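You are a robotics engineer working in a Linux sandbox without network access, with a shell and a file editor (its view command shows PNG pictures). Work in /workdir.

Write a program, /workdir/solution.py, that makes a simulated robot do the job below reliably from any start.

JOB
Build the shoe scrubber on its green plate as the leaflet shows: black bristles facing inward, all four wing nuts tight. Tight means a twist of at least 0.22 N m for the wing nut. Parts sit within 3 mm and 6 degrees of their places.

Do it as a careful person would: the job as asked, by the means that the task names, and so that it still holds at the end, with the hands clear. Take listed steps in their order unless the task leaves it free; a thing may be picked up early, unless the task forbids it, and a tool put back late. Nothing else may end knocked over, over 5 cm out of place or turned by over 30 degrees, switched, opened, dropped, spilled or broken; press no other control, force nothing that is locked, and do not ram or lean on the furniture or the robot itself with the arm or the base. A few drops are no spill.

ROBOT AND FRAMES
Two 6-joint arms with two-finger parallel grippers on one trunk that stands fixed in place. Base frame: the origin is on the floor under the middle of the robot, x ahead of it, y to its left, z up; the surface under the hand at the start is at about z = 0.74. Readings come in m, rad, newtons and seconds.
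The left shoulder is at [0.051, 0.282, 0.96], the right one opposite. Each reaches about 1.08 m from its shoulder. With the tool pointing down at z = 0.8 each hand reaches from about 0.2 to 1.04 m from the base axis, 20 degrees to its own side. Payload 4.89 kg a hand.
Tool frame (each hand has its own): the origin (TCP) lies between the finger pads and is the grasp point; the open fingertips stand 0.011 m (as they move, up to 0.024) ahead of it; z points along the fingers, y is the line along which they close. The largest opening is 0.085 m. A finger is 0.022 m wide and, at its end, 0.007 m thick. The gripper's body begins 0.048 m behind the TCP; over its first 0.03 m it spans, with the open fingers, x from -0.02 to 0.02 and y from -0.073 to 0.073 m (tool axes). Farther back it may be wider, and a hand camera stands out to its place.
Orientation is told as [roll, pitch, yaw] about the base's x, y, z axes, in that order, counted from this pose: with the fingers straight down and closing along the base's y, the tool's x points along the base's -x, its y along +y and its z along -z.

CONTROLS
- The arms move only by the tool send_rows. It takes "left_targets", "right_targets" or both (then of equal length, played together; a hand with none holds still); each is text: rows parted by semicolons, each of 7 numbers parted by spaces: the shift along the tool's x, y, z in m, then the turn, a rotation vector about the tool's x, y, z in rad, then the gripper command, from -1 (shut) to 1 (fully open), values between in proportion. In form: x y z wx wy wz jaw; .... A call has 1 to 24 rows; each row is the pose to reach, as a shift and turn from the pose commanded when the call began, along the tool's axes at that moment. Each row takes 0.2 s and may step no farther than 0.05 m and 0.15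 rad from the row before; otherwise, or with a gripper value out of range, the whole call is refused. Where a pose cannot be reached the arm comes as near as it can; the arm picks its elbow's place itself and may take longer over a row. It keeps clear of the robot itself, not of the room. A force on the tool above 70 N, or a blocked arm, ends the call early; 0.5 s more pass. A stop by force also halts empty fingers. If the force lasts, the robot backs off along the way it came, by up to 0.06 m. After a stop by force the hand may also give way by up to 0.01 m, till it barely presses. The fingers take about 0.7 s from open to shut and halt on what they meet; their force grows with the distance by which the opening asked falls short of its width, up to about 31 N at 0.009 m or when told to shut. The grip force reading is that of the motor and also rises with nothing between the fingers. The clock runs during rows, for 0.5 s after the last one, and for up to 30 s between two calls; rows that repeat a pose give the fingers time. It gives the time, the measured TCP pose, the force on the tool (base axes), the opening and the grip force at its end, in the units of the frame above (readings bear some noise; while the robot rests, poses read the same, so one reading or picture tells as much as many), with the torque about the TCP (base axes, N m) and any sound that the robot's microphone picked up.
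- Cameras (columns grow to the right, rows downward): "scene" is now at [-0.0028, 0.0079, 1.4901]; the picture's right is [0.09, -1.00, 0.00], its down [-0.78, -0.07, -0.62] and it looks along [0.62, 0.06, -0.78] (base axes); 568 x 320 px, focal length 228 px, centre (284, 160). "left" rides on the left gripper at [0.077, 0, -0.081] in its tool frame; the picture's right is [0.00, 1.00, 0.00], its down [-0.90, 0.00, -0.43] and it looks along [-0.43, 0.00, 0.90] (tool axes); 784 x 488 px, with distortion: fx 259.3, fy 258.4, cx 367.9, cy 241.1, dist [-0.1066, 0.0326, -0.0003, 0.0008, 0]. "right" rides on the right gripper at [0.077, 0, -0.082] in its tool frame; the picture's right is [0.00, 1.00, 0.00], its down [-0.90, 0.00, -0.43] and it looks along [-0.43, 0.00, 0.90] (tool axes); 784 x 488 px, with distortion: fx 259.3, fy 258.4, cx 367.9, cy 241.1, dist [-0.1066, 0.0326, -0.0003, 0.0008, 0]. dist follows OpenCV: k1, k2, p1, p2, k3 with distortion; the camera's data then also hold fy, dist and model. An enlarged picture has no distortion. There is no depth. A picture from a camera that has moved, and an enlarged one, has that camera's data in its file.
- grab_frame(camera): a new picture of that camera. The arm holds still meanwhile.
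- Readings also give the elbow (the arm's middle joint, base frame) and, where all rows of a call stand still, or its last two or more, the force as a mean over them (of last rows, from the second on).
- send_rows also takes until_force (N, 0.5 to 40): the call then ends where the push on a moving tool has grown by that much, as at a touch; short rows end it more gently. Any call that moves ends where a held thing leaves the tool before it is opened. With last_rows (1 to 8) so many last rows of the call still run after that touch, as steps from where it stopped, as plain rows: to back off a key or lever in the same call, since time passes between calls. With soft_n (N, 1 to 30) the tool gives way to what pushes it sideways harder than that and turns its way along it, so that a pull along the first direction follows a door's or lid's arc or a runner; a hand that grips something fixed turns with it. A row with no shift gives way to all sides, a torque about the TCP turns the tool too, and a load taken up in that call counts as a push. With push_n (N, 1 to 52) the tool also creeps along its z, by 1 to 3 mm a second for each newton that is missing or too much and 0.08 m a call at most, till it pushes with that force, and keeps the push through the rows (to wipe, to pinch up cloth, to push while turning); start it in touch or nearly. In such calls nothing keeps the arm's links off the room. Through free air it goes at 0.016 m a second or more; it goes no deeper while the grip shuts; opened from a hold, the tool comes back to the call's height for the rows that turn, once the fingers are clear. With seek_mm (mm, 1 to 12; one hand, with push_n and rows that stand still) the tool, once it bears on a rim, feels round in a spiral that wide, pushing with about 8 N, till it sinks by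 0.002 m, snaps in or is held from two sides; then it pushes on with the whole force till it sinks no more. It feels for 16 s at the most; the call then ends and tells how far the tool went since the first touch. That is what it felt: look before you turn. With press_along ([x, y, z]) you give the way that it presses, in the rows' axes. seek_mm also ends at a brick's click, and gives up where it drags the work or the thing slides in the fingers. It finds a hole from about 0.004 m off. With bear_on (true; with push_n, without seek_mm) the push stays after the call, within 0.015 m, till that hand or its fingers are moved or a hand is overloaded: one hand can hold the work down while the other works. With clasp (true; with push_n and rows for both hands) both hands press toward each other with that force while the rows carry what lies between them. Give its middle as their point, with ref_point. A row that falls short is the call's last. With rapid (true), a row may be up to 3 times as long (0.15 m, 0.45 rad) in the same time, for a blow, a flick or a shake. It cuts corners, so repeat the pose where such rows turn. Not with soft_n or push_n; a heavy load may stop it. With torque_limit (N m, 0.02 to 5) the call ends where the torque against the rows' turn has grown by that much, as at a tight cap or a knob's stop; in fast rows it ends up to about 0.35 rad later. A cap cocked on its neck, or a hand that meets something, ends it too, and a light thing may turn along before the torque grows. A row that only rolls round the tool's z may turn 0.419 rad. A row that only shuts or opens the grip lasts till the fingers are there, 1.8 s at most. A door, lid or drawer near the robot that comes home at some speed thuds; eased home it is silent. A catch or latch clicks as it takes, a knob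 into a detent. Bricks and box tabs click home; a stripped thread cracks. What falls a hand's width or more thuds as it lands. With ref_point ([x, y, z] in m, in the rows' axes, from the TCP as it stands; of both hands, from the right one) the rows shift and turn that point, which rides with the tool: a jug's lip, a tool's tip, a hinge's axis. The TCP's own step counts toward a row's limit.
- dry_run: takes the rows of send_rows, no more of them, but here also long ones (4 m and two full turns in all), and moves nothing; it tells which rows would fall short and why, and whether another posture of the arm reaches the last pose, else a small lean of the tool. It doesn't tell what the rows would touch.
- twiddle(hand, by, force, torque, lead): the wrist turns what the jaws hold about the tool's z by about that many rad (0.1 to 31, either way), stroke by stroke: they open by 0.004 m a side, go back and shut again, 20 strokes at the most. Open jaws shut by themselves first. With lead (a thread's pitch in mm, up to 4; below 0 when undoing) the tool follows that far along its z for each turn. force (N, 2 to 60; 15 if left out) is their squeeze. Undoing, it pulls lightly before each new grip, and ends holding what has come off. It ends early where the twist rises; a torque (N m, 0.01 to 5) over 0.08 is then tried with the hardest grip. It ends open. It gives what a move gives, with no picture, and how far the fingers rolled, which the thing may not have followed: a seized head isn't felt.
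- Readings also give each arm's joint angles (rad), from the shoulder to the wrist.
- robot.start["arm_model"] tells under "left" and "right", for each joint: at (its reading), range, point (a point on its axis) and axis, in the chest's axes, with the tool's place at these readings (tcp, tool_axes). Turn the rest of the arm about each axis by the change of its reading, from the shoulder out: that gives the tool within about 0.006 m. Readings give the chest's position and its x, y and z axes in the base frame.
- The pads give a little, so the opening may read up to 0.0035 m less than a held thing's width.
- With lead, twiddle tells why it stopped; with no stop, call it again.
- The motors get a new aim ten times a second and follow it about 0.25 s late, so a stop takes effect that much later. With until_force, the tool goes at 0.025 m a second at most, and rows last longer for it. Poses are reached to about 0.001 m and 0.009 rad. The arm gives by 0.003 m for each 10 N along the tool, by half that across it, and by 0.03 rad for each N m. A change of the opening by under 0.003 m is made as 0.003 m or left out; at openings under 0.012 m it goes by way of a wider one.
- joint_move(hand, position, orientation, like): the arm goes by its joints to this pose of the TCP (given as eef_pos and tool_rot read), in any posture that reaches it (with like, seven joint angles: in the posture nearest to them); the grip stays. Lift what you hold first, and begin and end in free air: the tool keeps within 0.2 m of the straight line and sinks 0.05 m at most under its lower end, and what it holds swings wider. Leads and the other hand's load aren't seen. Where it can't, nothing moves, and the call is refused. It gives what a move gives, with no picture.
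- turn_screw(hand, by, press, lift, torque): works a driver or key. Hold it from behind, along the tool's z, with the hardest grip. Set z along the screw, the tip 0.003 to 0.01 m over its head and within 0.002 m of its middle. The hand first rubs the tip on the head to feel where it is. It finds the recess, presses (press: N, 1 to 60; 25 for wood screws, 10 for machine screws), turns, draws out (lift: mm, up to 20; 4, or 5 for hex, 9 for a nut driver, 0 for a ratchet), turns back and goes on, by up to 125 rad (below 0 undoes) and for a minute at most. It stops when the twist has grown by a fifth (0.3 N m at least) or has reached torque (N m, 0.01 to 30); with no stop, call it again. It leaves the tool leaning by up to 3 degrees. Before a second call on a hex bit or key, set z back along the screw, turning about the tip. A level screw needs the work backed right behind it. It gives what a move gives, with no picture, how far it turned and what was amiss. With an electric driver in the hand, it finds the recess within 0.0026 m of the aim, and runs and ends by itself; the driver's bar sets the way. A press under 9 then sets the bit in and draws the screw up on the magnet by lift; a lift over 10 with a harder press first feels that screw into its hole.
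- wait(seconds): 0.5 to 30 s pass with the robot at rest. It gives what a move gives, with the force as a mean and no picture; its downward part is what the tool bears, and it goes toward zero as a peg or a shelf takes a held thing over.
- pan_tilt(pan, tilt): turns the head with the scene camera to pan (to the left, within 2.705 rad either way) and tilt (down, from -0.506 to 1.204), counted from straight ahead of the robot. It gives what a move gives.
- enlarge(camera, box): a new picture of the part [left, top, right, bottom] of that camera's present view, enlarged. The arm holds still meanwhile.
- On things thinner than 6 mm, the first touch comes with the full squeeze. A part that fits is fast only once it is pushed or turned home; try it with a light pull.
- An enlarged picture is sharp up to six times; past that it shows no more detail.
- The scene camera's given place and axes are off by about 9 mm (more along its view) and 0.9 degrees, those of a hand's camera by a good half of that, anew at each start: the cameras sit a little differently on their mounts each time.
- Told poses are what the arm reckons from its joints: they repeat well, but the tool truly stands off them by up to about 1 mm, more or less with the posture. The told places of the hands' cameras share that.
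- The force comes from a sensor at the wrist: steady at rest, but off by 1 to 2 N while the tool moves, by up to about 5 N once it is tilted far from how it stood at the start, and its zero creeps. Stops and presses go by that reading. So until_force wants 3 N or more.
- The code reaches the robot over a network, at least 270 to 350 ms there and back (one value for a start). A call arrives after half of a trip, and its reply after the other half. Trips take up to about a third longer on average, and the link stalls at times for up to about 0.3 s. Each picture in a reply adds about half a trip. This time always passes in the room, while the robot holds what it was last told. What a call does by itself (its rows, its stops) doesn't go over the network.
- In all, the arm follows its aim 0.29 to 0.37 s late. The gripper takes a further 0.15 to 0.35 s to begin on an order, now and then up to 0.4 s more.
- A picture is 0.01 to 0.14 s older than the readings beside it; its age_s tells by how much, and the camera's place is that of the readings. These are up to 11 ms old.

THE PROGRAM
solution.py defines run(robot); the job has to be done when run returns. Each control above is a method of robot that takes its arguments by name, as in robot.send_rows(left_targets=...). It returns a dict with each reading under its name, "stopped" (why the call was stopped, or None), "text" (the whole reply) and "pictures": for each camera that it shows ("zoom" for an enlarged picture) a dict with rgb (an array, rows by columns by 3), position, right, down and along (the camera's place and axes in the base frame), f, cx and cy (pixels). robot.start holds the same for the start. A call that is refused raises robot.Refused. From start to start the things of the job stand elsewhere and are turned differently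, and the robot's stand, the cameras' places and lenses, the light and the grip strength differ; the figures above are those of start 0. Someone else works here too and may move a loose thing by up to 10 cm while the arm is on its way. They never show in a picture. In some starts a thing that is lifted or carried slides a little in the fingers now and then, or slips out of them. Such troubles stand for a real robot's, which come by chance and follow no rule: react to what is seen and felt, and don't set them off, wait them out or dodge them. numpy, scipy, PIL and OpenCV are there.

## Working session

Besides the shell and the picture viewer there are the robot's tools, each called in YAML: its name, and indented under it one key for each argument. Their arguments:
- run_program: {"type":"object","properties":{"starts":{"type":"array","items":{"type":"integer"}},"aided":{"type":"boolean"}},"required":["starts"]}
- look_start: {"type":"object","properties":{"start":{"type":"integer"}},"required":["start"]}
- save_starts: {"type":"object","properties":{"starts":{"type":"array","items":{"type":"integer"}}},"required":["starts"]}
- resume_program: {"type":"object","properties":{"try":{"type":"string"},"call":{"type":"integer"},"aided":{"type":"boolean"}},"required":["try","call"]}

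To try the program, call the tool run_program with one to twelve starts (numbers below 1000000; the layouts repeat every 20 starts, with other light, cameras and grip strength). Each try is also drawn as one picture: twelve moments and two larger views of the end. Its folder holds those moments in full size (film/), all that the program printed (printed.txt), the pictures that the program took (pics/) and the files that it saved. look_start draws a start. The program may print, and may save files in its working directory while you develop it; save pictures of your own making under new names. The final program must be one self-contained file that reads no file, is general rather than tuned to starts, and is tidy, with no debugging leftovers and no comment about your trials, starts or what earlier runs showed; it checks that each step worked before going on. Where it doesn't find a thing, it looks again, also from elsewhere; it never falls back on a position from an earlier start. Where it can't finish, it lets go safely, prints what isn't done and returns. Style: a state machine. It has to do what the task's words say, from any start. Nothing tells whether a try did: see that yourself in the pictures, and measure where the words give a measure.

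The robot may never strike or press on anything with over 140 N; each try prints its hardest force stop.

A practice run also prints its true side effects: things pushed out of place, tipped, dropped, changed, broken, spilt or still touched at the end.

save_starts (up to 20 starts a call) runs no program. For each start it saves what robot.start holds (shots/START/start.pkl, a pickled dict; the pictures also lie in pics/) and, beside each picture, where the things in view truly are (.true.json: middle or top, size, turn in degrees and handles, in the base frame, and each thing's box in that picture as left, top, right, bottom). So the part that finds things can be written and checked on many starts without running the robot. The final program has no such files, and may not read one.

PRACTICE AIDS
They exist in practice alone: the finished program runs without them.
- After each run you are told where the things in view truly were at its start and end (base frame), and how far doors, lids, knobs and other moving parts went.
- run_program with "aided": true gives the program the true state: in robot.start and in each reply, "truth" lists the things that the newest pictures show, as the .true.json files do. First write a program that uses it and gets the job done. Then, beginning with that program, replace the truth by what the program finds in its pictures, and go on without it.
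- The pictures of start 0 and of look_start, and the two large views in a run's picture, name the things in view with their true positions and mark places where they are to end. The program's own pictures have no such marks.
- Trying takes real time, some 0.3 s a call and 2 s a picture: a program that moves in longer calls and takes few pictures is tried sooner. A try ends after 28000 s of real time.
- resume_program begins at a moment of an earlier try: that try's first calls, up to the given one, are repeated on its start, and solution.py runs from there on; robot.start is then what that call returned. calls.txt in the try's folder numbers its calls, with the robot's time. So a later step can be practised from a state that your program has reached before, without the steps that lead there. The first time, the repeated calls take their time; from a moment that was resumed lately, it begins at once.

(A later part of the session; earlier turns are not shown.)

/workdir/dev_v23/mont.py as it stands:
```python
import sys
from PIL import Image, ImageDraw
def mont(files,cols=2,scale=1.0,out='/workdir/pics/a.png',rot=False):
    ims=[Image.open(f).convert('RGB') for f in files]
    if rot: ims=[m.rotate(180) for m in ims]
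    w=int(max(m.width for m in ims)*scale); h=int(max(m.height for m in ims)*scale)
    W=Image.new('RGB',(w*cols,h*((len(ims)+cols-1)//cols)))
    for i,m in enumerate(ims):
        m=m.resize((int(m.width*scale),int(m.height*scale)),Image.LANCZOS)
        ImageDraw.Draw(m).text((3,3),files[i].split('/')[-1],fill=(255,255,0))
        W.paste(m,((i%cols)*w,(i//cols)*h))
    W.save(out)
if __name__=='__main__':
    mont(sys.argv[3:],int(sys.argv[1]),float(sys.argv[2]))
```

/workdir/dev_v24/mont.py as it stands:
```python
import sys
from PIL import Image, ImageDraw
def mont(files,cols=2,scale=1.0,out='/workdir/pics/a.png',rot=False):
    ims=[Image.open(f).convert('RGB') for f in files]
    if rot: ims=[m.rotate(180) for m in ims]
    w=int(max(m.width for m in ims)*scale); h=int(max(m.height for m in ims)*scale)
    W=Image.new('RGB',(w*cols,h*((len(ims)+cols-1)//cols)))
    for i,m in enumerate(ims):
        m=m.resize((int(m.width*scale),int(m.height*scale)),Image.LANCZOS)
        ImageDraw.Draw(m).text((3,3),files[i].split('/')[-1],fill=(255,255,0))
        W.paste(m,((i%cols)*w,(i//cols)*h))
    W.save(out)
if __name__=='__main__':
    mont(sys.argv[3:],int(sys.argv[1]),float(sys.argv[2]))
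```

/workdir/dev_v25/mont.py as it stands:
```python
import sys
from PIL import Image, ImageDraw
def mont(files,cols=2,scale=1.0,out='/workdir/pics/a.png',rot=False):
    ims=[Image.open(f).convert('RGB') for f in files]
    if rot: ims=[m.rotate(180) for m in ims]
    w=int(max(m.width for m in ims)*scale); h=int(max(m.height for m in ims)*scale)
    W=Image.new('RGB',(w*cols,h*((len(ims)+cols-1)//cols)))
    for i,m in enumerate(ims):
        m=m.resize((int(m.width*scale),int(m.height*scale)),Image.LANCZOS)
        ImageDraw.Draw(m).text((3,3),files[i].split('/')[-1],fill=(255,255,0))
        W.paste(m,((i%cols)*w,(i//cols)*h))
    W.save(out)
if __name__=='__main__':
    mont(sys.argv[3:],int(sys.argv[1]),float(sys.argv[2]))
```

View /workdir/runs/031_start128/film.png

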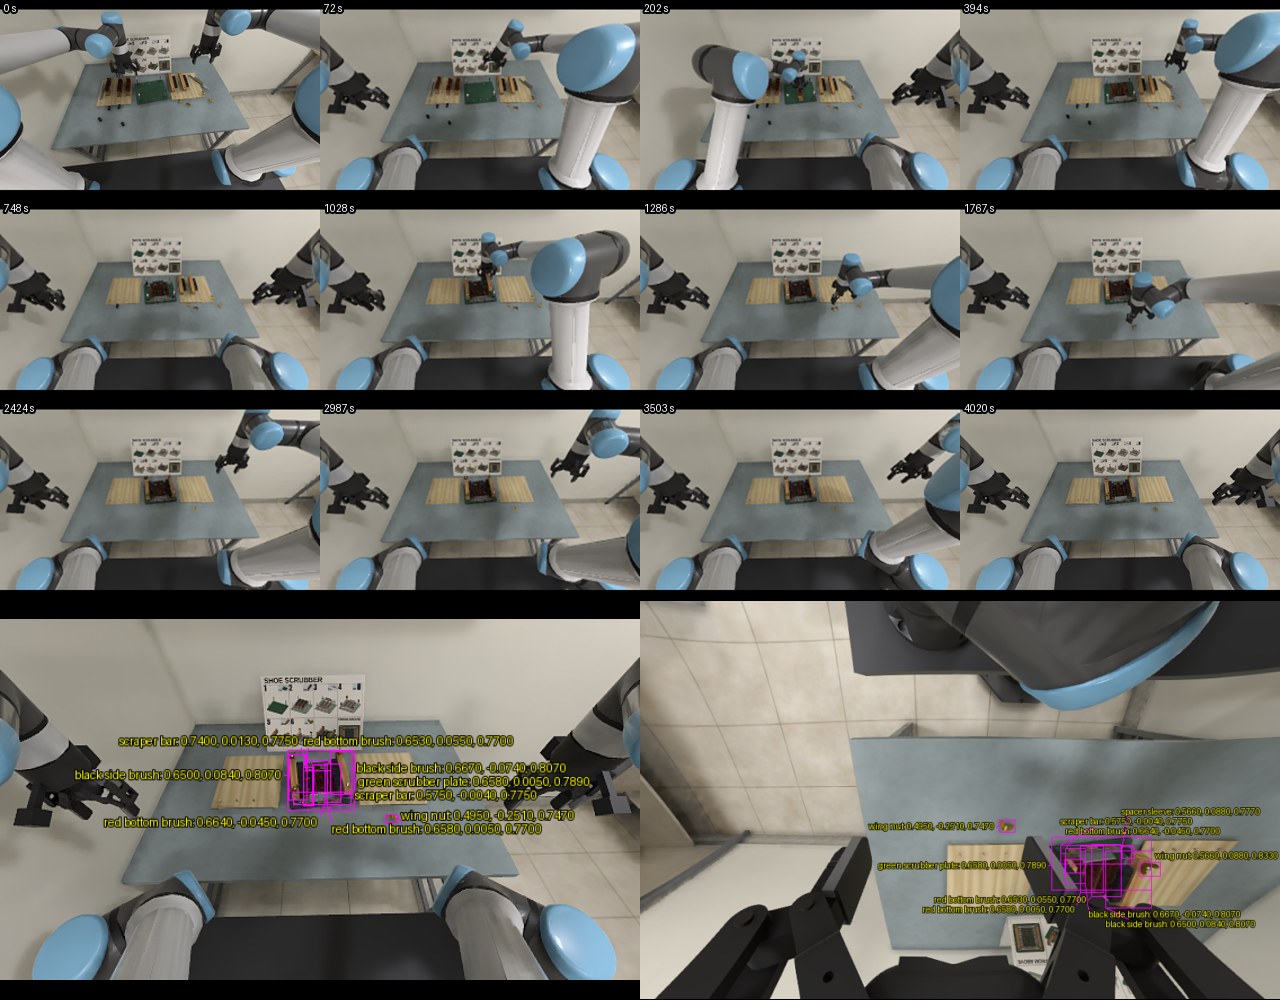

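View /workdir/runs/031_start136/film.png

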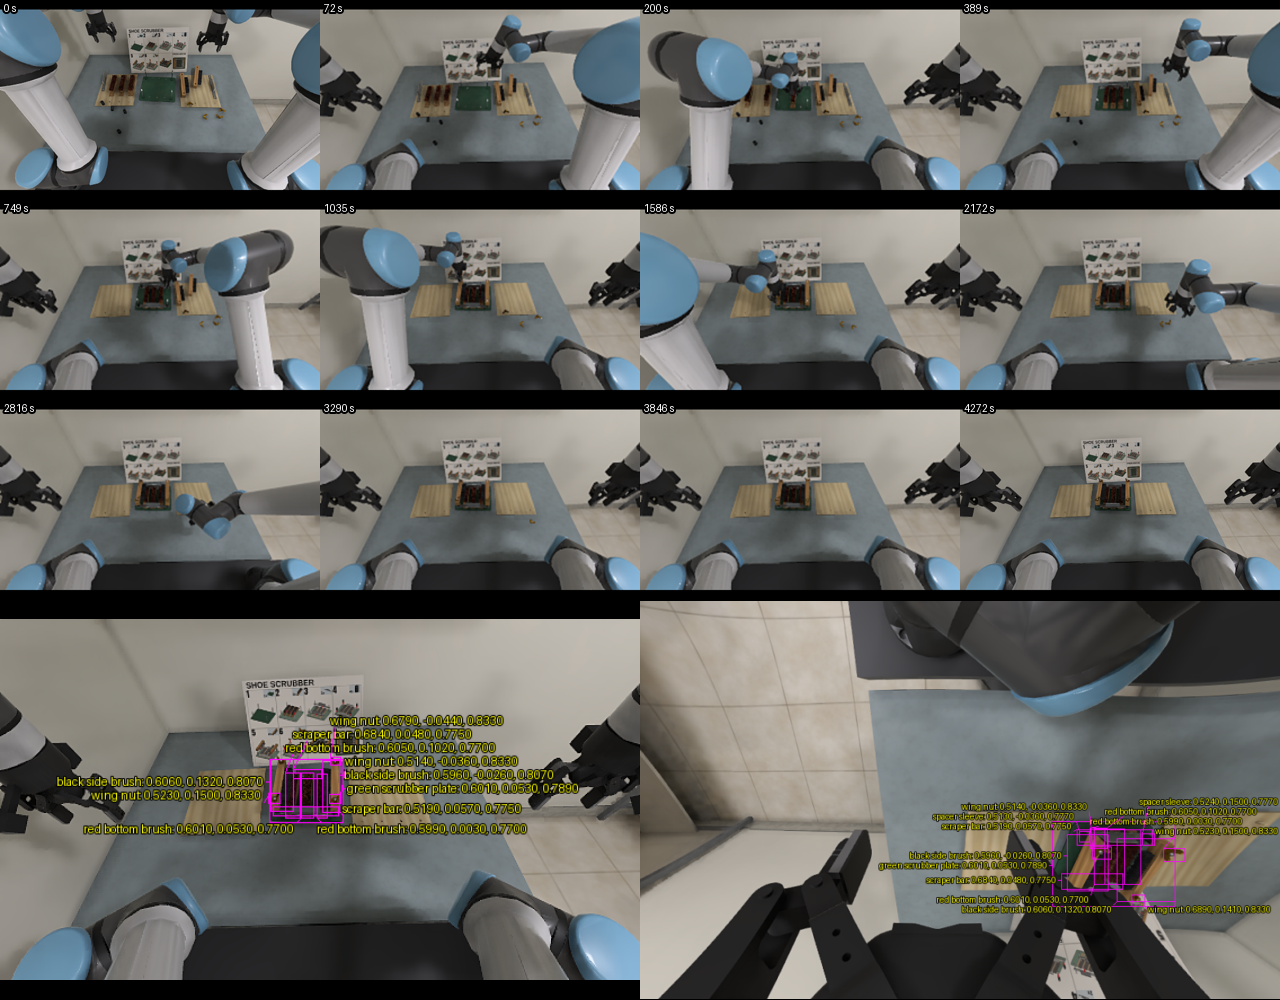

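```bash
cd /workdir; cat dev/p2_vision.py
```

```text
# ---------------------------------------------------------------- pictures

# Bounds of log(red / green), log(blue / green) and log(green), each counted from the table's.
COLOURS = {
    'brass': ((0.05, 0.55), (-3.0, -0.6), (-2.0, 1.0)),
    'wood': ((0.24, 0.48), (-0.6, -0.28), (-1.7, 0.5)),
    'red': ((0.3, 1.5), (-0.45, 0.1), (-3.5, -0.7)),
    'black': ((-0.11, 0.2), (-0.24, 0.15), (-3.5, -0.6)),
    'board': ((0.1, 0.24), (-0.38, -0.13), (-0.9, 0.7)),
    'green': ((-1.0, -0.12), (-0.5, -0.1), (-1.6, 0.3)),
    'steel': ((-0.3, 0.16), (-0.23, 0.08), (-1.1, 1.0)),
    'paper': ((0.035, 0.17), (-0.17, 0.0), (0.1, 1.2)),
    'table': ((-0.06, 0.035), (-0.035, 0.06), (-0.9, 0.5)),
}


def told_pose(picture):
    u, _, v = np.linalg.svd(np.array([picture['right'], picture['down'], picture['along']]).T)
    return frame(u @ v, picture['position'])


class Camera:
    """A camera with what calibration finds: fix mends its mount, bias the frame that its place is told in."""

    def __init__(self, robot, name):
        self.robot, self.name = robot, name
        self.lens = robot.start['pictures'][name]
        self.fix, self.bias = np.eye(4), np.eye(4)
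        self.table_colour = None

    def pixels(self, pose, points):
        """Where points lie in the camera's plain, distorted picture."""
        local = apply(inverse(pose), points)
        flat = local[:, :2] / np.maximum(local[:, 2:], 0.02)
        squared = np.minimum(np.sum(flat ** 2, 1, keepdims=True), 4)
        k1, k2 = self.lens.get('dist', (0, 0))[:2]
        flat = flat * (1 + k1 * squared + k2 * squared ** 2)
        return flat * (self.lens['f'], self.lens.get('fy', self.lens['f'])) + (self.lens['cx'], self.lens['cy'])

    def enlarge(self, pose, points, margin):
        size = np.array(self.lens['rgb'].shape[1::-1], float)
        padded = (np.reshape(points, (-1, 1, 3)) + margin * np.vstack([np.eye(3), -np.eye(3)])).reshape(-1, 3)
        pixels = np.clip(self.pixels(pose @ self.fix, padded), 0, size)
        low, high = pixels.min(0), pixels.max(0)
        half = size / 2 * max(np.max((high - low) / size), 1 / 6)
        middle = np.clip((low + high) / 2, half, size - half)
        area = [int(round(v)) for v in (*(middle - half), *(middle + half))]
        return Shot(self.robot.enlarge(camera=self.name, box=area)['pictures']['zoom'], self)

    def learn_table(self, shot, plate):
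        """Takes the table's colour from the bare stretch in front of the plate."""
        pixels = shot.project(plate[:3, 3] + grid(np.linspace(-0.27, -0.16, 20), np.linspace(-0.12, 0.12, 30), [0]))
        if shot.holds(pixels).sum() < 50:
            raise Trouble('the table in front of the plate is out of view')
        self.table_colour = np.median(sample(shot.rgb, pixels[None, shot.holds(pixels)])[0], 0)


class Shot:
    """An undistorted picture with the pose of its camera."""

    def __init__(self, picture, camera):
        self.rgb = np.float32(picture['rgb'])
        self.size = np.array(self.rgb.shape[1::-1])
        self.camera, self.told = camera, told_pose(picture)
        self.f, self.centre = picture['f'], np.array([picture['cx'], picture['cy']]) - 0.5
        self.screens = []

    @property
    def pose(self):
        return self.camera.bias @ self.told @ self.camera.fix

    def project(self, points):
        pose = self.pose
        local = (points - pose[:3, 3]) @ pose[:3, :3]
        return self.f * local[..., :2] / np.maximum(local[..., 2:], 1e-3) + self.centre

    def on_level(self, pixels, z):
        """The points at height z that these pixels show."""
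        pose = self.pose
        rays = np.c_[(pixels - self.centre) / self.f, np.ones(len(pixels))] @ pose[:3, :3].T
        return pose[:3, 3] + rays * ((z - pose[2, 3]) / np.minimum(rays[:, 2:], -1e-3))

    def pixel_size(self, point):
        return np.linalg.norm(point - self.told[:3, 3], axis=-1) / self.f

    @property
    def table_pixel(self):
        return (self.told[2, 3] - TABLE) / self.f

    @cached_property
    def tones(self):
        return np.log(cv2.GaussianBlur(self.rgb, (0, 0), 0.8) + 20)

    @cached_property
    def grain(self):
        """The least step in tone that counts as an edge."""
        steps = np.linalg.norm(self.tones[::3, 2:] - self.tones[::3, :-2], axis=2)
        return max(0.04, 3.5 * np.median(steps))

    @cached_property
    def masks(self):
        """For each material, where the picture has its colour."""
        red, green, blue = np.log((cv2.GaussianBlur(self.rgb, (0, 0), 1.0) + 8)
                                  / (self.camera.table_colour + 8)).transpose(2, 0, 1)
        hues = np.dstack([red - green, blue - green, green])
        table = cv2.inRange(hues, *np.transpose(COLOURS['table'])) > 0
        if table.mean() > 0.05:
            hues[..., 2] -= np.percentile(green[table], 70)
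        masks = {name: cv2.inRange(hues, *np.transpose(bounds)) // 255 for name, bounds in COLOURS.items()}
        for name in ('wood', 'board'):      # where glare clips the red, only the lack of blue is left to go by
            least, most = COLOURS[name][1]
            masks[name] |= (self.rgb[..., 0] > 245) & (least < hues[..., 1]) & (hues[..., 1] < most + 0.03)
        near_brass = cv2.distanceTransform(1 - masks['brass'], cv2.DIST_L2, 3) < 0.01 / self.table_pixel
        masks['brass'] |= near_brass & ((self.rgb[..., :2].min(2) > 238) | (hues[..., 1] < -0.5))
        return masks

    @cached_property
    def ridges(self):
        """For eight directions, how near each pixel is to an edge that faces that way."""
        dx, dy = (np.int16(250 * cv2.Sobel(self.tones, cv2.CV_32F, *order)) for order in ((1, 0), (0, 1)))
        edges = cv2.Canny(dx, dy, 350 * self.grain, 700 * self.grain, L2gradient=True) > 0
        dx, dy = np.float32(dx), np.float32(dy)
        facing = np.arctan2(np.sum(2 * dx * dy, 2), np.sum(dx ** 2 - dy ** 2, 2))
        slack = max(2.0, 1.2 * MM / self.table_pixel)
        away = [cv2.distanceTransform(np.uint8(~edges | (np.cos(facing - k * PI / 4) < 0.75)), cv2.DIST_L2, 3)
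                for k in range(8)]
        return np.float16(np.exp(-np.square(np.minimum(away, 50) / slack)))

    def holds(self, pixels, border=3):
        return np.all((pixels >= border) & (pixels < self.size - 1 - border), -1)

    def sees(self, points, screens=()):
        """Which points are in the picture and not behind the hand or the given things."""
        seen = self.holds(self.project(points))
        for shape, pose in (*self.screens, *screens):
            back = inverse(pose)
            seen[seen] = ~shape.hides(apply(back, points[seen]), apply(back, self.pose[:3, 3]))
        return seen


def sample(image, pixels):
    pixels = np.float32(pixels)
    return cv2.remap(image, pixels[..., 0], pixels[..., 1], cv2.INTER_LINEAR, borderMode=cv2.BORDER_REPLICATE)


def green_patch(shot, z):
    """Middle, sides and turn of the largest green area, taken to lie at height z."""
    red, green, blue = cv2.GaussianBlur(shot.rgb, (0, 0), 1.5).transpose(2, 0, 1) + 4
    mask = np.uint8((green > 1.25 * red) & (green > 1.08 * blue))
    outlines = cv2.findContours(cv2.morphologyEx(mask, cv2.MORPH_OPEN, np.ones((3, 3))),
                                cv2.RETR_EXTERNAL, cv2.CHAIN_APPROX_NONE)[0]
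    if not outlines:
        return None
    points = shot.on_level(max(outlines, key=cv2.contourArea)[:, 0], z)
    middle, sides, angle = cv2.minAreaRect(np.float32(points[:, :2]))
    return np.array(middle), np.array(sides), np.radians(angle)


def disc_response(shot, centre, radius, reach, step):
    """How much like a bright level disc the places round the centre look."""
    count = round((reach + 2 * radius) / step)
    axis = np.arange(-count, count + 1) * step
    points = centre + np.stack([*np.meshgrid(axis, axis), np.zeros((len(axis),) * 2)], -1)
    patch = sample(shot.rgb[..., 0], shot.project(points))
    inner = axis[np.abs(axis) < 1.7 * radius]
    depth = radius - np.hypot(*np.meshgrid(inner, inner))
    kernel = depth * np.exp(-(depth / max(0.0005, 2 * step)) ** 2)
    kernel = np.where(kernel > 0, kernel / kernel[kernel > 0].sum(), -kernel / kernel[kernel < 0].sum())
    keep = np.abs(axis) <= reach
    return cv2.filter2D(patch, -1, np.float32(kernel))[keep][:, keep], points[keep][:, keep] - centre


MARKS = np.array([(x, y, PIN_TOP) for x, y in PINS] + [(x, y, STUD_TOP) for x, y in STUDS]) * MM
SEAM = np.array([0.01, 0, 0.004])       # between the shut fingers, on the camera's side (tool frame)
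MARK_RADII = [2.8 * MM] * len(PINS) + [3 * MM] * len(STUDS)


def find_marks(shot, plate, reach):
    """Pixels of the tops of pins and studs, as (index, pixel, contrast)."""
    marks = apply(plate, MARKS)
    seen = np.flatnonzero(shot.sees(marks))
    if reach > 0.003:
        seen = seen[seen < len(PINS)]
        if len(seen) < 4:
            return []
        answers = [disc_response(shot, marks[k], MARK_RADII[k], reach, 0.0005) for k in seen]
        total = sum(cv2.dilate(np.sqrt(np.maximum(r, 0)), np.ones((7, 7))) for r, _ in answers)
        total = cv2.blur(total, (7, 7))
        marks = marks + answers[0][1].reshape(-1, 3)[total.argmax()]
    found = []
    for k in seen:
        response, offsets = disc_response(shot, marks[k], MARK_RADII[k], min(reach, 0.003), 0.0001)
        found.append((k, shot.project(marks[k] + offsets.reshape(-1, 3)[response.argmax()]), response.max()))
    return found


def rough_plate(shot):
    """The plate's pose in one picture of an uncalibrated camera; its pins tell which way it lies."""
    patch = green_patch(shot, TABLE + PLATE_TOP * MM)
    if not patch:
        raise Trouble('the plate is not under the hand')
    poses = [shift(*patch[0], TABLE) @ turn((patch[2] + yaw) * Z) for yaw in (0, PI / 2)]
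    return max(poses, key=lambda pose: sum(contrast for _, _, contrast in find_marks(shot, pose, 0.02)))


def find_seam(shot, tool):
    """The pixel between the shut fingers: amid their grey pads, where the picture mirrors itself best."""
    step, reach = 0.05 * MM, 160
    points = SEAM + grid([0], np.arange(-2 * reach, 2 * reach + 1) * step, np.linspace(-0.008, 0.008, 17))
    tones = sample(shot.tones, shot.project(apply(tool, points)).reshape(-1, 17, 2)).mean((1, 2))
    windows = np.lib.stride_tricks.sliding_window_view(tones, 2 * reach + 1)
    pads = np.abs(np.abs(np.arange(-reach, reach + 1) * step) - 3.3 * MM) < 2.5 * MM
    rough = np.argmax(windows[:, pads].mean(1) - windows[:, ~pads].mean(1))
    slopes = np.diff(windows)
    match = -np.sum(slopes * slopes[:, ::-1], 1) * (np.abs(np.arange(len(windows)) - rough) * step < MM)
    return shot.project(apply(tool, SEAM + (match.argmax() - reach) * step * Y))


def calibrate(camera, shots, plate, fingers, tool):
    """Finds the camera's true place from views of the plate and one of the shut fingers, taken at the pose tool.

    Returns the plate's pose and the misfit.
    """
    start, six, misfit = plate, twist(camera.fix), np.inf
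    guess = np.zeros(4)

    def plate_at(v):
        return shift(v[:3]) @ start @ turn(v[3] * Z)
    for reach in (0.02, 0.002, 0.001):
        found = [find_marks(shot, plate, reach) for shot in shots]
        if min(map(len, found)) < 4:
            return plate, np.inf
        seam = find_seam(fingers, tool)

        def residuals(v):
            camera.fix = untwist(v[:6])
            marks, errors = apply(plate_at(v[6:]), MARKS), [v[:3] / 0.05, v[3:6] / 0.1]
            errors.append([(fingers.project(apply(tool, SEAM)) - seam)[0] * (reach < 0.01)])
            for shot, hits in zip(shots, found):
                points = marks[[k for k, _, _ in hits]]
                scale = np.linalg.norm(points - shot.told[:3, 3], axis=1, keepdims=True) / shot.f / MM
                errors.append(((shot.project(points) - [pixel for _, pixel, _ in hits]) * scale).ravel())
            return np.concatenate(errors)
        result = least_squares(residuals, np.r_[six, guess], loss='soft_l1', f_scale=0.3, x_scale=MM)
        six, guess = result.x[:6], result.x[6:]
        plate, misfit = plate_at(guess), np.percentile(np.abs(residuals(result.x)[6:]), 80) * MM
    return plate, misfit


# ---------------------------------------------------------------- fitting shapes to pictures

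def outline(shape, pose, shot, screens=()):
    """The edge points of a shape that a picture shows, their normals in it, weights, and which run lengthwise."""
    eye, edges = apply(inverse(pose), shot.pose[:3, 3]), shape.edges
    view = unit(eye - edges[:, :3])
    a, b = np.sum(view * edges[:, 6:9], 1), np.sum(view * edges[:, 9:12], 1)
    keep = np.where(edges[:, 12] > 0, a * b < 0, np.maximum(a, b) > 0.03)
    keep[keep] = shot.sees(apply(pose, edges[keep, :3]), screens)
    keep[keep] = ~shape.hides(edges[keep, :3], eye)
    edges, crease = edges[keep], (np.minimum(a, b) > 0)[keep]
    points = apply(pose, edges[:, :3])
    along = shot.project(points + 0.1 * MM * edges[:, 3:6] @ pose[:3, :3].T) - shot.project(points)
    length = np.linalg.norm(along, axis=1) * shot.pixel_size(points) / (0.1 * MM)
    weights = edges[:, 13] * np.minimum(length, 1) * np.where(crease, 0.6, 1)
    return points, unit(along[:, ::-1] * (1, -1)), weights, np.abs(edges[:, 3]) > 0.99


def nearest_edges(shot, points, normals, reach):
    """How far (m) along the normals the likeliest edges lie, and how clear they are (0 to 1)."""
    size = shot.pixel_size(points)
    spread = np.maximum(reach / size, 1.0)[:, None]
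    steps = np.linspace(-2.5, 2.5, int(np.clip(10 * np.median(spread), 11, 61)) | 1)
    line = shot.project(points)[:, None] + (spread * steps)[..., None] * normals[:, None]
    across, beside = normals[:, None], normals[:, None, ::-1] * (1.2, -1.2)
    slope = np.linalg.norm(sum(sample(shot.tones, line + across + k * beside)
                               - sample(shot.tones, line - across + k * beside) for k in (-1, 0, 1)), axis=2) / 3
    left, middle, right = slope[:, :-2], slope[:, 1:-1], slope[:, 2:]
    clear = (middle >= left) * (middle > right) * np.clip(middle / shot.grain - 0.5, 0, None)
    rows = np.arange(len(points))
    best = np.argmax(np.minimum(clear, 12) ** 0.5 * np.exp(-steps[1:-1] ** 2 / 2), 1)
    left, middle, right = left[rows, best], middle[rows, best], right[rows, best]
    fine = np.clip((right - left) / np.maximum(4 * middle - 2 * left - 2 * right, 1e-6), -0.5, 0.5)
    return (steps[best + 1] + fine * (steps[1] - steps[0])) * spread[:, 0] * size, np.minimum(clear[rows, best], 1)


def fit(shape, pose, shots, doubt, axes=None, screens=(), reaches=(2.5, 2, 1.5, 1, 0.7, 0.5, 0.4)):
    """Moves a shape till its edges lie on those in the pictures, which may disagree a little.

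    doubt gives the six expected errors of the pose along and about the axes (level ones if left out).
    Returns the pose and the share of the visible edges that the pictures bear out.
    """
    axes = shift(apply(pose, shape.middle)) if axes is None else axes
    local, back, share = inverse(axes) @ pose, inverse(axes), 0.0
    slack = [0.002 * np.linalg.norm(axes[:3, 3] - shot.told[:3, 3]) * (len(shots) > 1) + 1e-6 for shot in shots]
    prior = np.diag(1 / np.square(np.r_[doubt, np.repeat(slack, 3)]))
    state = np.zeros(len(prior))
    for reach in np.array(reaches) * MM:
        normal, pull, met, shown = prior.copy(), -prior @ state, np.zeros(2), np.zeros(2)
        for k, shot in enumerate(shots):
            own = np.r_[0:6, 6 + 3 * k:9 + 3 * k]
            points, normals, weights, lengthwise = outline(shape, shift(state[own[6:]]) @ pose, shot, screens)
            if len(points) < 5:
                continue
            errors, clear = nearest_edges(shot, points, normals, reach)
            ways, rays, along = normals @ shot.pose[:3, :2].T, points - shot.pose[:3, 3], shot.pose[:3, 2]
            ways = unit(ways - np.outer(np.sum(ways * rays, 1) / (rays @ along), along))
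            turned = ways @ axes[:3, :3]
            rates = np.c_[turned, np.cross(apply(back, points) - state[:3], turned), ways]
            noise = np.maximum(reach, 0.8 * shot.pixel_size(points))
            trust = weights * clear / (1 + (errors / noise) ** 2) ** 2 / noise ** 2 / 4
            normal[np.ix_(own, own)] += rates.T @ (rates * trust[:, None])
            pull[own] += rates.T @ (errors * trust)
            met += np.bincount(lengthwise, weights * clear * (np.abs(errors) < 1.8 * noise), 2)
            shown += np.bincount(lengthwise, weights, 2)
        state += np.linalg.solve(normal, pull)
        pose = axes @ untwist(state[:6]) @ local
        share = min(met.sum() / (shown.sum() + 1), met[0] / (shown[0] + 1) + 0.1)
    return pose, share


def fit_widely(shape, rough, shots, doubt, screens, ways):
    """Fits a shape as above; a poor match is tried anew from the rough pose shifted by each of the ways."""
    best = rough, 0
    for way in sorted(ways, key=np.linalg.norm):
        found = fit(shape, shift(way) @ rough, shots, doubt, screens=screens)
        best = found if found[1] > best[1] + 0.05 else best
        if best[1] > 0.55:
            break
    return best


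def surface(shape, pose, shot, screens=()):
    """The points of a shape's faces that a picture shows, with their materials."""
    eye, faces = apply(inverse(pose), shot.pose[:3, 3]), shape.faces
    keep = np.sum(unit(eye - faces[:, :3]) * faces[:, 3:], 1) > 0.3
    keep[keep] = ~shape.hides(faces[keep, :3], eye)
    keep[keep] = shot.sees(apply(pose, faces[keep, :3]), screens)
    return apply(pose, faces[keep, :3]), shape.colours[keep]


def look_up(shot, image, points, *layer):
    """The image's values where the points appear; nothing outside the picture."""
    pixels = shot.project(points)
    columns, rows = np.moveaxis(np.clip(pixels + 0.5, 0, shot.size - 1).astype(int), -1, 0)
    return image[(*layer, rows, columns)] * shot.holds(pixels, 0)


def likeness(shape, pose, shots, screens=()):
    """The share of a shape's visible surface that has the right colour, and the number of points tried."""
    right = tried = 0
    for shot in shots:
        points, colours = surface(shape, pose, shot, screens)
        right += sum(look_up(shot, shot.masks[name], points[colours == name]).sum() for name in set(colours))
        tried += len(points)
    return right / max(tried, 1), tried


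def search(shape, poses, shifts, shot, count):
    """The best few of the poses, each at its best shift, by edges and colours in one picture."""
    found = []
    for pose in poses:
        points, normals, weights, _ = outline(shape, pose, shot)
        faces, colours = surface(shape, pose, shot)
        if weights.sum() < 10 or len(faces) < 5:
            continue
        some = np.searchsorted(np.cumsum(weights), (np.arange(110) + 0.5) / 110 * weights.sum())
        facing = np.round(np.arctan2(normals[some, 1], normals[some, 0]) * 8 / PI).astype(int) % 8
        score = look_up(shot, shot.ridges, points[some] + shifts[:, None], facing).mean(1, np.float32)
        faces, colours = faces[::len(faces) // 50 + 1], colours[::len(faces) // 50 + 1]
        tint = sum(look_up(shot, shot.masks[name], faces[colours == name] + shifts[:, None]).sum(1)
                   for name in set(colours)) / len(faces)
        score *= tint
        found.append((score.max(), shift(shifts[score.argmax()]) @ pose))
    return sorted(found, key=lambda pair: -pair[0])[:count]
```

```bash
cd /workdir; cat dev/replay.py dev/dbg.py build.sh; cat dev/t45.py; ls runs/031_start128/pics | grep png | sort -n | tail -12 | tr '\n' ' '
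```

```text
"""Offline access to the pictures and pickles of a dev run."""
import glob, json, pickle, os, re, numpy as np, cv2, data
PARTS = 'p1_shapes p2_vision p2b_find p3_arm p4_plan p4b_bench p5_job'.split()
M = data.module(*PARTS)
SHARED = list(M.SHAPES.values()) + [g for d in (M.GRIPS, M.SPARE_GRIPS) for v in d.values() for g in v]
class In(pickle.Unpickler):
    def persistent_load(s, k): return None if k in ('robot', 'none') else getattr(M, k) if isinstance(k, str) else SHARED[k]
class Run:
    def __init__(s, name):
        s.dir = '/workdir/runs/' + name
        calls = [l.split() for l in open(s.dir + '/calls.txt')]
        nums = [int(c[0]) for c in calls if c[3] in ('enlarge', 'grab_frame')]
        files = [f for f in sorted(glob.glob(s.dir + '/pics/*.png'), key=lambda f: int(os.path.basename(f).split('_')[0])) if not os.path.basename(f).startswith('000')]
        s.pics = dict(zip(nums[-len(files):], files))
        s.pickles = {int(os.path.basename(f).split('_')[1]): f for f in sorted(glob.glob(s.dir + '/s_*.pkl'))}
    def tagged(s, tag): return [int(os.path.basename(f).split('_')[1]) for f in sorted(glob.glob(s.dir + '/o_*_%s.jpg' % tag))]
    def job(s, n, name=None):
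        f = s.pickles[max(k for k, f in s.pickles.items() if k <= n and (name is None or name in f))]
        job = In(open(f, 'rb')).load()
        if job.bench: job.bench.mapped = None, None
        return job
    def shot(s, n, arm, width=None):
        p = json.load(open(s.pics[n][:-3] + 'json')); p['rgb'] = cv2.imread(s.pics[n])[..., ::-1]
        shot = M.Shot(p, arm.camera)
        shot.told = M.shift(-getattr(arm, 'stray', np.zeros(3))) @ shot.told
        shot.tool = arm.camera.bias @ shot.told @ M.inverse(arm.mount)
        if width is not None: shot.screens = [(M.gripper_outline(round(width * 1000)), shot.tool)]
        return shot
r = lambda v, k=1000, n=1: np.round(np.asarray(v) * k, n).tolist()


# ======================================================================= development only
import pickle, time, traceback, os, resource
LOG = open('log.txt', 'w', buffering=1)
def log(*a): print(*a, file=LOG)
def r(v, k=1000, n=1): return np.round(np.asarray(v) * k, n).tolist()
class Spy:
    def __init__(s, robot): s.r, s.n, s.truth, s.start, s.Refused, s.clock, s.pics = robot, 0, [], robot.start, robot.Refused, 0, 0
    def __getattr__(s, name):
        def call(**k):
            s.n += 1
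            out = getattr(s.r, name)(**k)
            s.truth = out.get('truth') or s.truth; s.clock = out.get('clock', s.clock)
            if name == 'send_rows':
                h = 'left' if 'left_targets' in k else 'right'
                opts = {a: b for a, b in k.items() if 'targets' not in a}
                if set(opts) - {'until_force'} or (out['stopped'] and 'as much as was asked' not in out['stopped']):
                    log('    #%d' % s.n, h[0], opts, 'pos', r(out[h + '_eef_pos']), 'F', out[h + '_ft_force'], 'T', out[h + '_torque'], 'w', r(out[h + '_width']), (out['stopped'] or '')[11:70])
                if 'seek_mm' in k: log('      ', out['text'].split('clock')[0][:300], out['text'][-200:].replace('\n', ' | '))
                snd = [l for l in out['text'].split('\n') if 'sound' in l.lower() or 'heard' in l.lower()]
                if snd: log('    #%d' % s.n, snd)
            return out
        return call
NAMES = {'red brush': 'red bottom brush', 'side brush': 'black side brush', 'sleeve': 'spacer sleeve', 'plate': 'green scrubber plate'}
def vs(kind, pose):
    c = apply(pose, SHAPES[kind].middle)
    T = [t for t in SPY.truth if t['name'] == NAMES.get(kind, kind)]
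    out = 'at %s tilt %.0f' % (r(c, 1000, 0), np.degrees(np.arccos(np.clip(pose[2, 2], -1, 1))))
    if T:
        t = min(T, key=lambda t: np.linalg.norm(c - t['centre']))
        out += ' err %s true tilt %d' % (r(c - t['centre']), t['tilt'])
    return out
def wrap(owner, name, after):
    get = (lambda: owner[name]) if isinstance(owner, dict) else (lambda: getattr(owner, name))
    f = get()
    def g(*a, **k):
        out = f(*a, **k); after(out, *a, **k); return out
    g.__name__ = f.__name__
    owner.__setitem__(name, g) if isinstance(owner, dict) else setattr(owner, name, g)
def overlay(tag, shot, items):
    im = cv2.resize(np.uint8(shot.rgb), None, fx=1, fy=1)
    for shape, pose in items:
        p, n, w, _ = outline(shape, pose, shot)
        for q, nn in zip(shot.project(p), n):
            t = np.array([nn[1], -nn[0]]) * 1.5
            cv2.line(im, tuple(np.int32((q - t) * 16)), tuple(np.int32((q + t) * 16)), (0, 255, 0), 1, cv2.LINE_AA, 4)
    cv2.imwrite('o_%04d_%s.jpg' % (SPY.n, tag), im[..., ::-1])
LAST = {}
wrap(Arm, 'shoot', lambda out, arm, *a, **k: LAST.update(shot=out))
wrap(globals(), 'calibrate', lambda out, cam, shots, plate, *a: log('  calibrate', len(shots), 'fix', r(twist(cam.fix)), r(twist(out[0])), 'misfit', r(out[1], 1000, 2)))
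wrap(globals(), 'find_seam', lambda out, shot, tool: log('  seam', r((out - shot.project(apply(tool, SEAM)))[0] * shot.pixel_size(apply(tool, SEAM)), 1000, 2)))
def _ex(out, thing, shots, known):
    log('  examine', thing.kind, 'q %.2f' % out[1], 'moved', r(gap(thing.pose, out[0])[0]), vs(thing.kind, out[0]))
    if shots: overlay('examine', shots[-1], [(thing.shape, out[0])])
wrap(globals(), 'examine', _ex)
def _se(out, kind, pose, shots, screens, doubt=None):
    if doubt is not None and (kind != 'wing nut' or out[1] > 0.6):
        log('  settle', kind, 'q %.2f' % out[1], 'moved', r((out[0] - pose)[:3, 3]), vs(kind, out[0]))
        if shots: overlay('settle', shots[-1], [(SHAPES[kind], out[0])])
wrap(globals(), 'settle', _se)
def _fit(out, shape, pose, shots, doubt, axes=None, screens=(), reaches=None):
    LAST['share'] = out[1]; LAST['best'] = max(LAST.get('best', 0), out[1])
    if shape is SHAPES['plate']:
        log('  plate share %.2f' % out[1], 'moved', r(twist(out[0] @ inverse(pose))[5:]), r((out[0] - pose)[:3, 3]), vs('plate', out[0]))
        if len(shots) == 1: overlay('plate', shots[0], [(shape, out[0])])
wrap(globals(), 'fit', _fit)
wrap(Arm, 'shoot', lambda *a, **k: LAST.update(best=0))
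def _mh(out, arm):
    log('  held', out, 'share %.2f' % LAST['best'], 'off', r(twist(arm.in_hand @ arm.grip.pose @ shift(arm.grip.point)) - np.r_[arm.grip.point, 0, 0, 0]), 'w', r(arm.width), vs(arm.held.kind, arm.pose @ arm.in_hand))
    overlay('held', LAST['shot'], [(arm.held.shape, arm.pose @ arm.in_hand)])
wrap(Arm, 'measure_held', _mh)
def _bp(out, job, thing):
    log('  plan', thing.kind, r(thing.middle, 1000, 0), 'price %.1f' % out[0], *([out[1].name, 'spare' * (out[2] not in GRIPS[thing.kind]), 'tool z', r((out[3] @ out[2].pose)[:3, 2], 1, 2), 'lean', out[4]] if len(out) > 1 else []))
wrap(Job, 'best_pick', _bp)
def _sv(out, job):
    log('  room', {k: r(v) for k, v in vars(job.bench.room).items()})
    for t in job.bench.things: log('   ', t.kind, vs(t.kind, t.pose))
wrap(Job, 'survey', _sv)
_feel = Arm.feel
def feel(arm, *goals, **k):
    a = r(twist(inverse(goals[-1]) @ arm.pose)); out = _feel(arm, *goals, **k); log('  feel from', a, 'to', r(twist(inverse(goals[-1]) @ arm.pose)), out, r(arm.force, 1)); return out
Arm.feel = feel
wrap(Arm, 'set_jaws', lambda out, arm, o: log('  jaws', r(o), r(arm.width)))
SHARED = list(SHAPES.values()) + [g for d in (GRIPS, SPARE_GRIPS) for v in d.values() for g in v]
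INDEX = {id(o): k for k, o in enumerate(SHARED)}
class Out(pickle.Pickler):
    def persistent_id(s, o):
        if o is SPY: return 'robot'
        if isinstance(o, type) and globals().get(o.__name__) is o: return o.__name__
        if isinstance(o, Terrain): return 'none'
        return INDEX.get(id(o))
class In(pickle.Unpickler):
    def persistent_load(s, k): return SPY if k == 'robot' else None if k == 'none' else globals()[k] if isinstance(k, str) else SHARED[k]
def entered(name):
    f = getattr(Job, name)
    def g(job):
        log('%s #%d t=%.0f cpu=%.0f mem=%d' % (name, SPY.n, SPY.clock, time.process_time(), resource.getrusage(0).ru_maxrss // 1024))
        if name in SAVE:
            for a in job.arms: a.reading = {k: v for k, v in a.reading.items() if k not in ('pictures', 'truth')}
            keep, job.overview = job.overview, job.overview if job.surveys == 0 else None
            for a in job.arms + [job]:
                c = a.head if a is job else a.camera
                c.lens = dict(c.lens, rgb=np.broadcast_to(np.uint8(0), c.lens['rgb'].shape[:2] + (0,)))
            Out(open('s_%04d_%s.pkl' % (SPY.n, name), 'wb')).dump(job); job.overview = keep
        if name in STOP:
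            STOP[name] -= 1
            if STOP[name] < 0: raise SystemExit
        try: return f(job)
        except (Trouble, SPY.Refused) as t: log('  TROUBLE', t); raise
    g.__name__ = name; setattr(Job, name, g)
SAVE = ('survey', 'choose', 'tighten', 'hand_over', 'insert', 'recover')
for _n in 'locate calibrate survey choose inspect shove make_room pick carry set_down hand_over insert draw_near tighten verify recover finish'.split(): entered(_n)
def run(robot):
    global SPY
    SPY = Spy(robot)
    try:
        if RESUME:
            job = In(open(RESUME, 'rb')).load(); SPY.n = int(os.path.basename(RESUME).split('_')[1])
            if job.bench: job.bench.mapped = None, None
            first = getattr(job, RESUME.split('_', 3)[-1][:-4])
            def locate(): del job.locate; return first
            job.locate = locate
        else: job = Job(SPY)
        job.run()
    except SystemExit: pass
    except Exception: log(traceback.format_exc()); print(traceback.format_exc()[-600:])
#!/bin/bash
# build.sh [final | dev [STOP dict] [resume pickle]]
cd /workdir/dev
cat p1_shapes.py p2_vision.py p2b_find.py p3_arm.py p4_plan.py p4b_bench.py p5_job.py > ../solution.py
if [ "$1" != final ]; then
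  echo "STOP = dict($2); RESUME = '$3'" >> ../solution.py; cat dbg.py >> ../solution.py
  [ -n "$4" ] && cat $4 >> ../solution.py
fi
python -m py_compile ../solution.py
"""Replays all logged surveys with the present finder and compares with what was found then."""
import replay
from replay import *
import sys,time
replay.SHARED += [None]*400
for d in sorted(sum((glob.glob('/workdir/runs/%s*/log.txt'%a) for a in sys.argv[1:]),[])):
    R=Run(d.split('/')[-2])
    for f in sorted(glob.glob(R.dir+'/s_*_survey.pkl'))[:3]:
        n=int(os.path.basename(f).split('_')[1])
        later=[g for g in sorted(glob.glob(R.dir+'/s_*_choose.pkl')) if int(os.path.basename(g).split('_')[1])>n]
        if not later: continue
        m=int(os.path.basename(later[0]).split('_')[1])
        job=In(open(f,'rb')).load(); then=In(open(later[0],'rb')).load()
        job.bench.room=then.bench.room; job.bench.mapped=None,None
        shots=[]
        for k in sorted(R.pics):
            if n<k<=m:
                y=json.load(open(R.pics[k][:-3]+'json'))['position'][1]
                shots.append(R.shot(k,then.arms[int(y<job.plate.pose[1,3])],0.0852))
        t0=time.process_time(); job.find_plate(shots); job.find_parts(shots)
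        a,b=job.bench.things,then.bench.things
        far=lambda u,v:[(t.kind,r(t.middle,1000,0)) for t in u if min([np.linalg.norm(t.middle-o.middle) for o in v if o.kind==t.kind],default=1)>0.003]
        print(R.dir[-11:],n,len(shots),len(a),len(b),'cpu %.0f'%(time.process_time()-t0),'new',far(a,b),'old',far(b,a),flush=True)
1590_zoom.png 1592_zoom.png 1594_zoom.png 1596_zoom.png 1604_zoom.png 1606_zoom.png 1608_zoom.png 1610_zoom.png 1613_zoom.png 1615_zoom.png 1617_zoom.png 1619_zoom.png 
```

```bash
cd /workdir; P=runs/031_start128/pics; python dev/mont.py 2 1.0 $P/1613_zoom.png $P/1615_zoom.png $P/1617_zoom.png $P/1619_zoom.png; cat dev/p3_arm.py
```

```text
# ---------------------------------------------------------------- arms

FULL_OPENING = 0.0852
NOTHING = 1.5 * MM      # shut jaws that read less hold nothing
SLACKS = np.array([20, 14, 10, 7, 5]) * MM      # how much wider than a part the jaws may open
DRIFT = np.repeat([0.001, 0.006], 3)      # how unsure a stop leaves the commanded pose; a larger miss is lag
CAMERA_PLACE = (0.077, 0, -0.0817)      # in the tool's frame
LINK_RADII = np.array([0.055, 0.055, 0.055, 0.045, 0.045, 0.07])


class Arm:
    """One arm with its gripper and camera."""

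    def __init__(self, robot, name):
        self.robot, self.name = robot, name
        self.side = 1 if name == 'left' else -1
        self.camera = Camera(robot, name)
        self.read(robot.start)
        self.aim, self.opening = self.pose, FULL_OPENING
        self.held = self.grip = self.in_hand = None
        self.park = shift(0.28, 0.41 * self.side, 1.1) @ DOWN
        eye = told_pose(robot.start['pictures'][name])
        self.mount = frame((inverse(self.pose) @ eye)[:3, :3], CAMERA_PLACE)
        self.stray = (eye - self.pose @ self.mount)[:3, 3]      # of the camera's told place from the tool's reading
        self.measure_links(robot.start['arm_model'][name], robot.start['chest position'])

    def measure_links(self, model, chest):
        point, axis = np.array(model['point']), np.array(model['axis'])
        wrist = point[5] + axis[5] * ((point[6] - point[5]) @ axis[5])
        self.base = point[0] + chest
        self.upper = np.linalg.norm(np.cross(point[3] - point[1], axis[1]))
        self.fore = np.linalg.norm(np.cross(point[4] - point[3], axis[1]))
        self.knuckle = abs((wrist - point[4]) @ axis[5])
        self.offset = (wrist - point[0]) @ axis[1]
        self.tool = np.linalg.norm(model['tcp'] - wrist)
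        self.limits = np.array(model['range'])[[0, 1, 3, 4, 5, 6]]

    def read(self, reading):
        tilt = Rotation.from_euler('xyz', reading[self.name + '_tool_rot']).as_matrix()
        self.reading, self.told = reading, frame(tilt, reading[self.name + '_eef_pos']) @ DOWN

    @property
    def pose(self):
        return self.camera.bias @ self.told

    @property
    def width(self):
        return self.reading[self.name + '_width']

    @property
    def force(self):
        return np.array(self.reading[self.name + '_ft_force'])

    @property
    def torque(self):
        return np.array(self.reading[self.name + '_torque'])

    @property
    def spin(self):
        """How far the wrist is rolled about the tool's z."""
        return -self.side * self.reading[self.name + '_joint angles'][6]

    def solve(self, poses):
        """Joint angles for a stack of poses, their room to the limits, and points along the arm."""
        place, tool_x, tool_z = poses[:, :3, 3], poses[:, :3, 0], poses[:, :3, 2]
        wrist = place - self.tool * tool_z
        out = wrist - self.base
        away = np.maximum(np.hypot(out[:, 0], out[:, 1]), abs(self.offset) + 1e-6)
        heading = np.arctan2(out[:, 1], out[:, 0]) - np.arcsin(self.offset / away)
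        ahead = np.c_[np.cos(heading), np.sin(heading), np.zeros(len(poses))]
        across = np.cross(Z, ahead)
        link = unit(np.cross(tool_z, across))
        end = out - self.knuckle * link
        far, high = np.sum(end * ahead, 1), end[:, 2]
        cosine = (far ** 2 + high ** 2 - self.upper ** 2 - self.fore ** 2) / (2 * self.upper * self.fore)
        elbow = np.arccos(np.clip(cosine, -1, 1))
        shoulder = np.arctan2(far, high) - np.arctan2(self.fore * np.sin(elbow),
                                                      self.upper + self.fore * np.cos(elbow))
        pitch = shoulder + elbow + PI / 2 - np.arctan2(np.sum(link * ahead, 1), link[:, 2])
        swing = PI / 2 + np.arcsin(np.clip(self.side * np.sum(tool_z * across, 1), -1, 1))
        roll = -self.side * np.arctan2(np.sum(np.cross(-link, tool_x) * tool_z, 1), np.sum(-link * tool_x, 1))
        joints = np.c_[-self.side * heading, shoulder, elbow, pitch, swing, roll]
        room = np.minimum(joints - self.limits[:, 0], self.limits[:, 1] - joints)
        room[:, 2] = np.minimum(elbow - 0.25, 2.76 - elbow)
        room[:, 4] = 1.25 - np.abs(swing - PI / 2)
        first = wrist - self.knuckle * link
        bend = self.base + self.upper * (np.sin(shoulder)[:, None] * ahead + np.cos(shoulder)[:, None] * Z)
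        second = first - self.offset * across
        points = np.stack([wrist, first, second, (3 * second + bend) / 4, (second + bend) / 2, bend], 1)
        return joints, room.min(1), points

    def attitude(self, joints):
        """The tool's rotation at these joint angles."""
        pan, shoulder, elbow, pitch, swing, roll = joints
        return (turn(-self.side * pan * Z) @ turn((shoulder + elbow - pitch) * Y)
                @ turn(self.side * (swing - PI / 2) * X) @ DOWN @ turn(-self.side * roll * Z))[:3, :3]

    def between(self, start, goal, step=0.035):
        """Poses along a straight line; the wrist turns the way that its joints allow."""
        first, last = self.solve(np.array([start, goal]))[0]
        way = goal[:3, 3] - start[:3, 3]
        swing = np.abs(last - first)[[0, 4, 5]].sum() + abs((last - first) @ [0, 1, 1, -1, 0, 0])
        count = int(max(np.linalg.norm(way) / step, swing / 0.13 if gap(start, goal)[1] > 0.13 else 0)) + 1
        return [frame(self.attitude(first + (last - first) * k), start[:3, 3] + way * k)
                for k in np.arange(1, count) / count] + [goal]

    def rows(self, poses, openings):
        back, rows = inverse(self.aim), [np.zeros(7)]
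        for pose, opening in zip(poses, openings):
            row = np.r_[twist(back @ pose), 2 * opening / FULL_OPENING - 1]
            if row[3:6] @ rows[-1][3:6] < -4:
                row[3:6] -= 2 * PI * unit(row[3:6])
            rows.append(row)
        return '; '.join(' '.join('%.5f' % v for v in row) for row in rows[1:])

    def send(self, poses, openings=None, **options):
        """Plays the poses; returns why the robot stopped early, or None."""
        openings = [self.opening] * len(poses) if openings is None else openings
        for k in range(0, len(poses), 24):
            rows = self.rows(poses[k:k + 24], openings[k:k + 24])
            self.read(self.robot.send_rows(**{self.name + '_targets': rows}, **options))
            self.aim, self.opening = poses[k:k + 24][-1], openings[k:k + 24][-1]
            miss = twist(inverse(self.aim) @ self.pose)
            if self.reading['stopped'] or np.linalg.norm(miss[:3]) > 0.006 or np.linalg.norm(miss[3:]) > 0.04:
                if self.reading['stopped'] or np.linalg.norm(self.force) < 10:      # else it only gives under a load
                    self.aim = self.pose
                return self.reading['stopped'] or 'the arm fell short'
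            self.aim = self.aim @ untwist(0.4 * np.clip(miss, -DRIFT, DRIFT))
        return None

    def follow(self, poses):
        """Goes through poses that should all be in free air."""
        stop = self.send(poses)
        if stop:
            raise Trouble(stop)

    def line(self, goal):
        self.follow(self.between(self.aim, goal))

    def feel(self, *goals, force=4):
        """Creeps through the goals; tells whether the hand met something first."""
        poses = [pose for a, b in zip((self.aim, *goals), goals) for pose in self.between(a, b, 0.005)]
        return self.send(poses, until_force=force) is not None

    def touch_down(self):
        """Creeps down toward the table; tells whether the hand or its load met something."""
        return self.feel(shift((TABLE - self.aim[2, 3]) * Z) @ self.aim)

    def seek(self):
        """Feels round in a small spiral till the held thing sinks over its post."""
        self.send([self.aim] * 2, push_n=8, seek_mm=3, press_along=(-self.aim[2, :3]).tolist())
        self.aim = self.pose

    def roll(self, angle, step, **options):
        """Turns the wrist about the tool's z; tells whether it was stopped."""
        angles = np.linspace(0, angle, int(abs(angle) / step) + 2)[1:]
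        return self.send([self.aim @ turn(a * Z) for a in angles], **options) is not None

    def set_jaws(self, opening):
        self.send([self.aim], [min(opening, FULL_OPENING)])

    def take(self, thing, grip):
        """Shuts the jaws on a part, which centres it and turns it flat to the pads."""
        self.set_jaws(0)
        if not max(grip.width - 0.005, 0.4 * grip.width) < self.width < grip.width + 0.003:
            self.set_jaws(grip.width + SLACKS[-2])
            raise Trouble('the jaws did not shut on the %s as they should' % thing.kind)
        off = apply(inverse(self.pose) @ thing.pose @ grip.pose, grip.point) - grip.point
        self.held, self.grip, self.in_hand = thing, grip, shift(off * (1, 0, 1)) @ inverse(grip.pose)

    def measure_held(self):
        """Finds how the part sits in the hand; tells whether the picture made that clear."""
        if self.width < NOTHING:
            raise Trouble('the %s has slipped out of the jaws' % self.held.kind)
        shape, grip = self.held.shape, self.grip
        shot = self.shoot(apply(self.pose @ self.in_hand, shape.corners), 0.012)
        shot.screens.pop()
        axes = self.pose @ shift(grip.point)
        slid = twist(shift(-grip.point) @ self.in_hand @ grip.pose @ shift(grip.point))
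        flat_to_pads = untwist(slid * (1, 0, 1, 0, 1, 0))
        pose = axes @ flat_to_pads @ shift(-grip.point) @ inverse(grip.pose)
        sway = (0.012, 0.1, 0.015)
        best, share = fit(shape, pose, [shot], (0.001, 0.0005, 0.004, *sway), axes)
        if share < 0.7:
            for down, along, swing in grid(np.arange(5) * 0.005, [0, 0.003, -0.003, 0.006, -0.006], [0, 0.12, -0.12]):
                start = shift(along * axes[:3, 0] - down * Z) @ about(axes[:3, 3], swing * axes[:3, 1]) @ pose
                found = fit(shape, start, [shot], (0.003, 0.0005, 0.004, *sway), axes)
                best, share = found if found[1] > share + 0.03 else (best, share)
        risen = (best @ inverse(pose) @ axes - axes)[2, 3]
        if risen > -0.002:      # it has not slid down, so its depth is better known from the pick
            best = fit(shape, shift(-risen * Z) @ best, [shot], (0.001, 0.0005, 0.0003, *sway), axes)[0]
        if share > 0.45:
            self.in_hand = inverse(self.pose) @ best
        return share > 0.45

    def shoot(self, points, margin=0.006):
        """An enlarged picture that takes in these points; the fingers and what they hold screen part of it."""
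        shot = self.camera.enlarge(self.pose @ self.mount, points, margin)
        self.stray += (0.6, 0.6, 0.1) * ((shot.told @ inverse(self.mount) - self.told)[:3, 3] - self.stray)
        shot.told = shift(-self.stray) @ shot.told
        self.told = shot.told @ inverse(self.mount)       # steadier than the reading at the end of a move
        shot.screens = [(gripper_outline(round(self.width / MM)), self.pose)]
        shot.screens += [(self.held.shape, self.pose @ self.in_hand)] if self.held else []
        return shot

    def viewpoint(self, target, distance, rotation, lean):
        """The tool pose whose camera sees the target clear of the fingers, from this distance."""
        way = rotation[:3, :3] @ (-np.sin(lean), 0, np.cos(lean))
        return frame(rotation[:3, :3], target - distance * way - rotation[:3, :3] @ self.mount[:3, 3])
```

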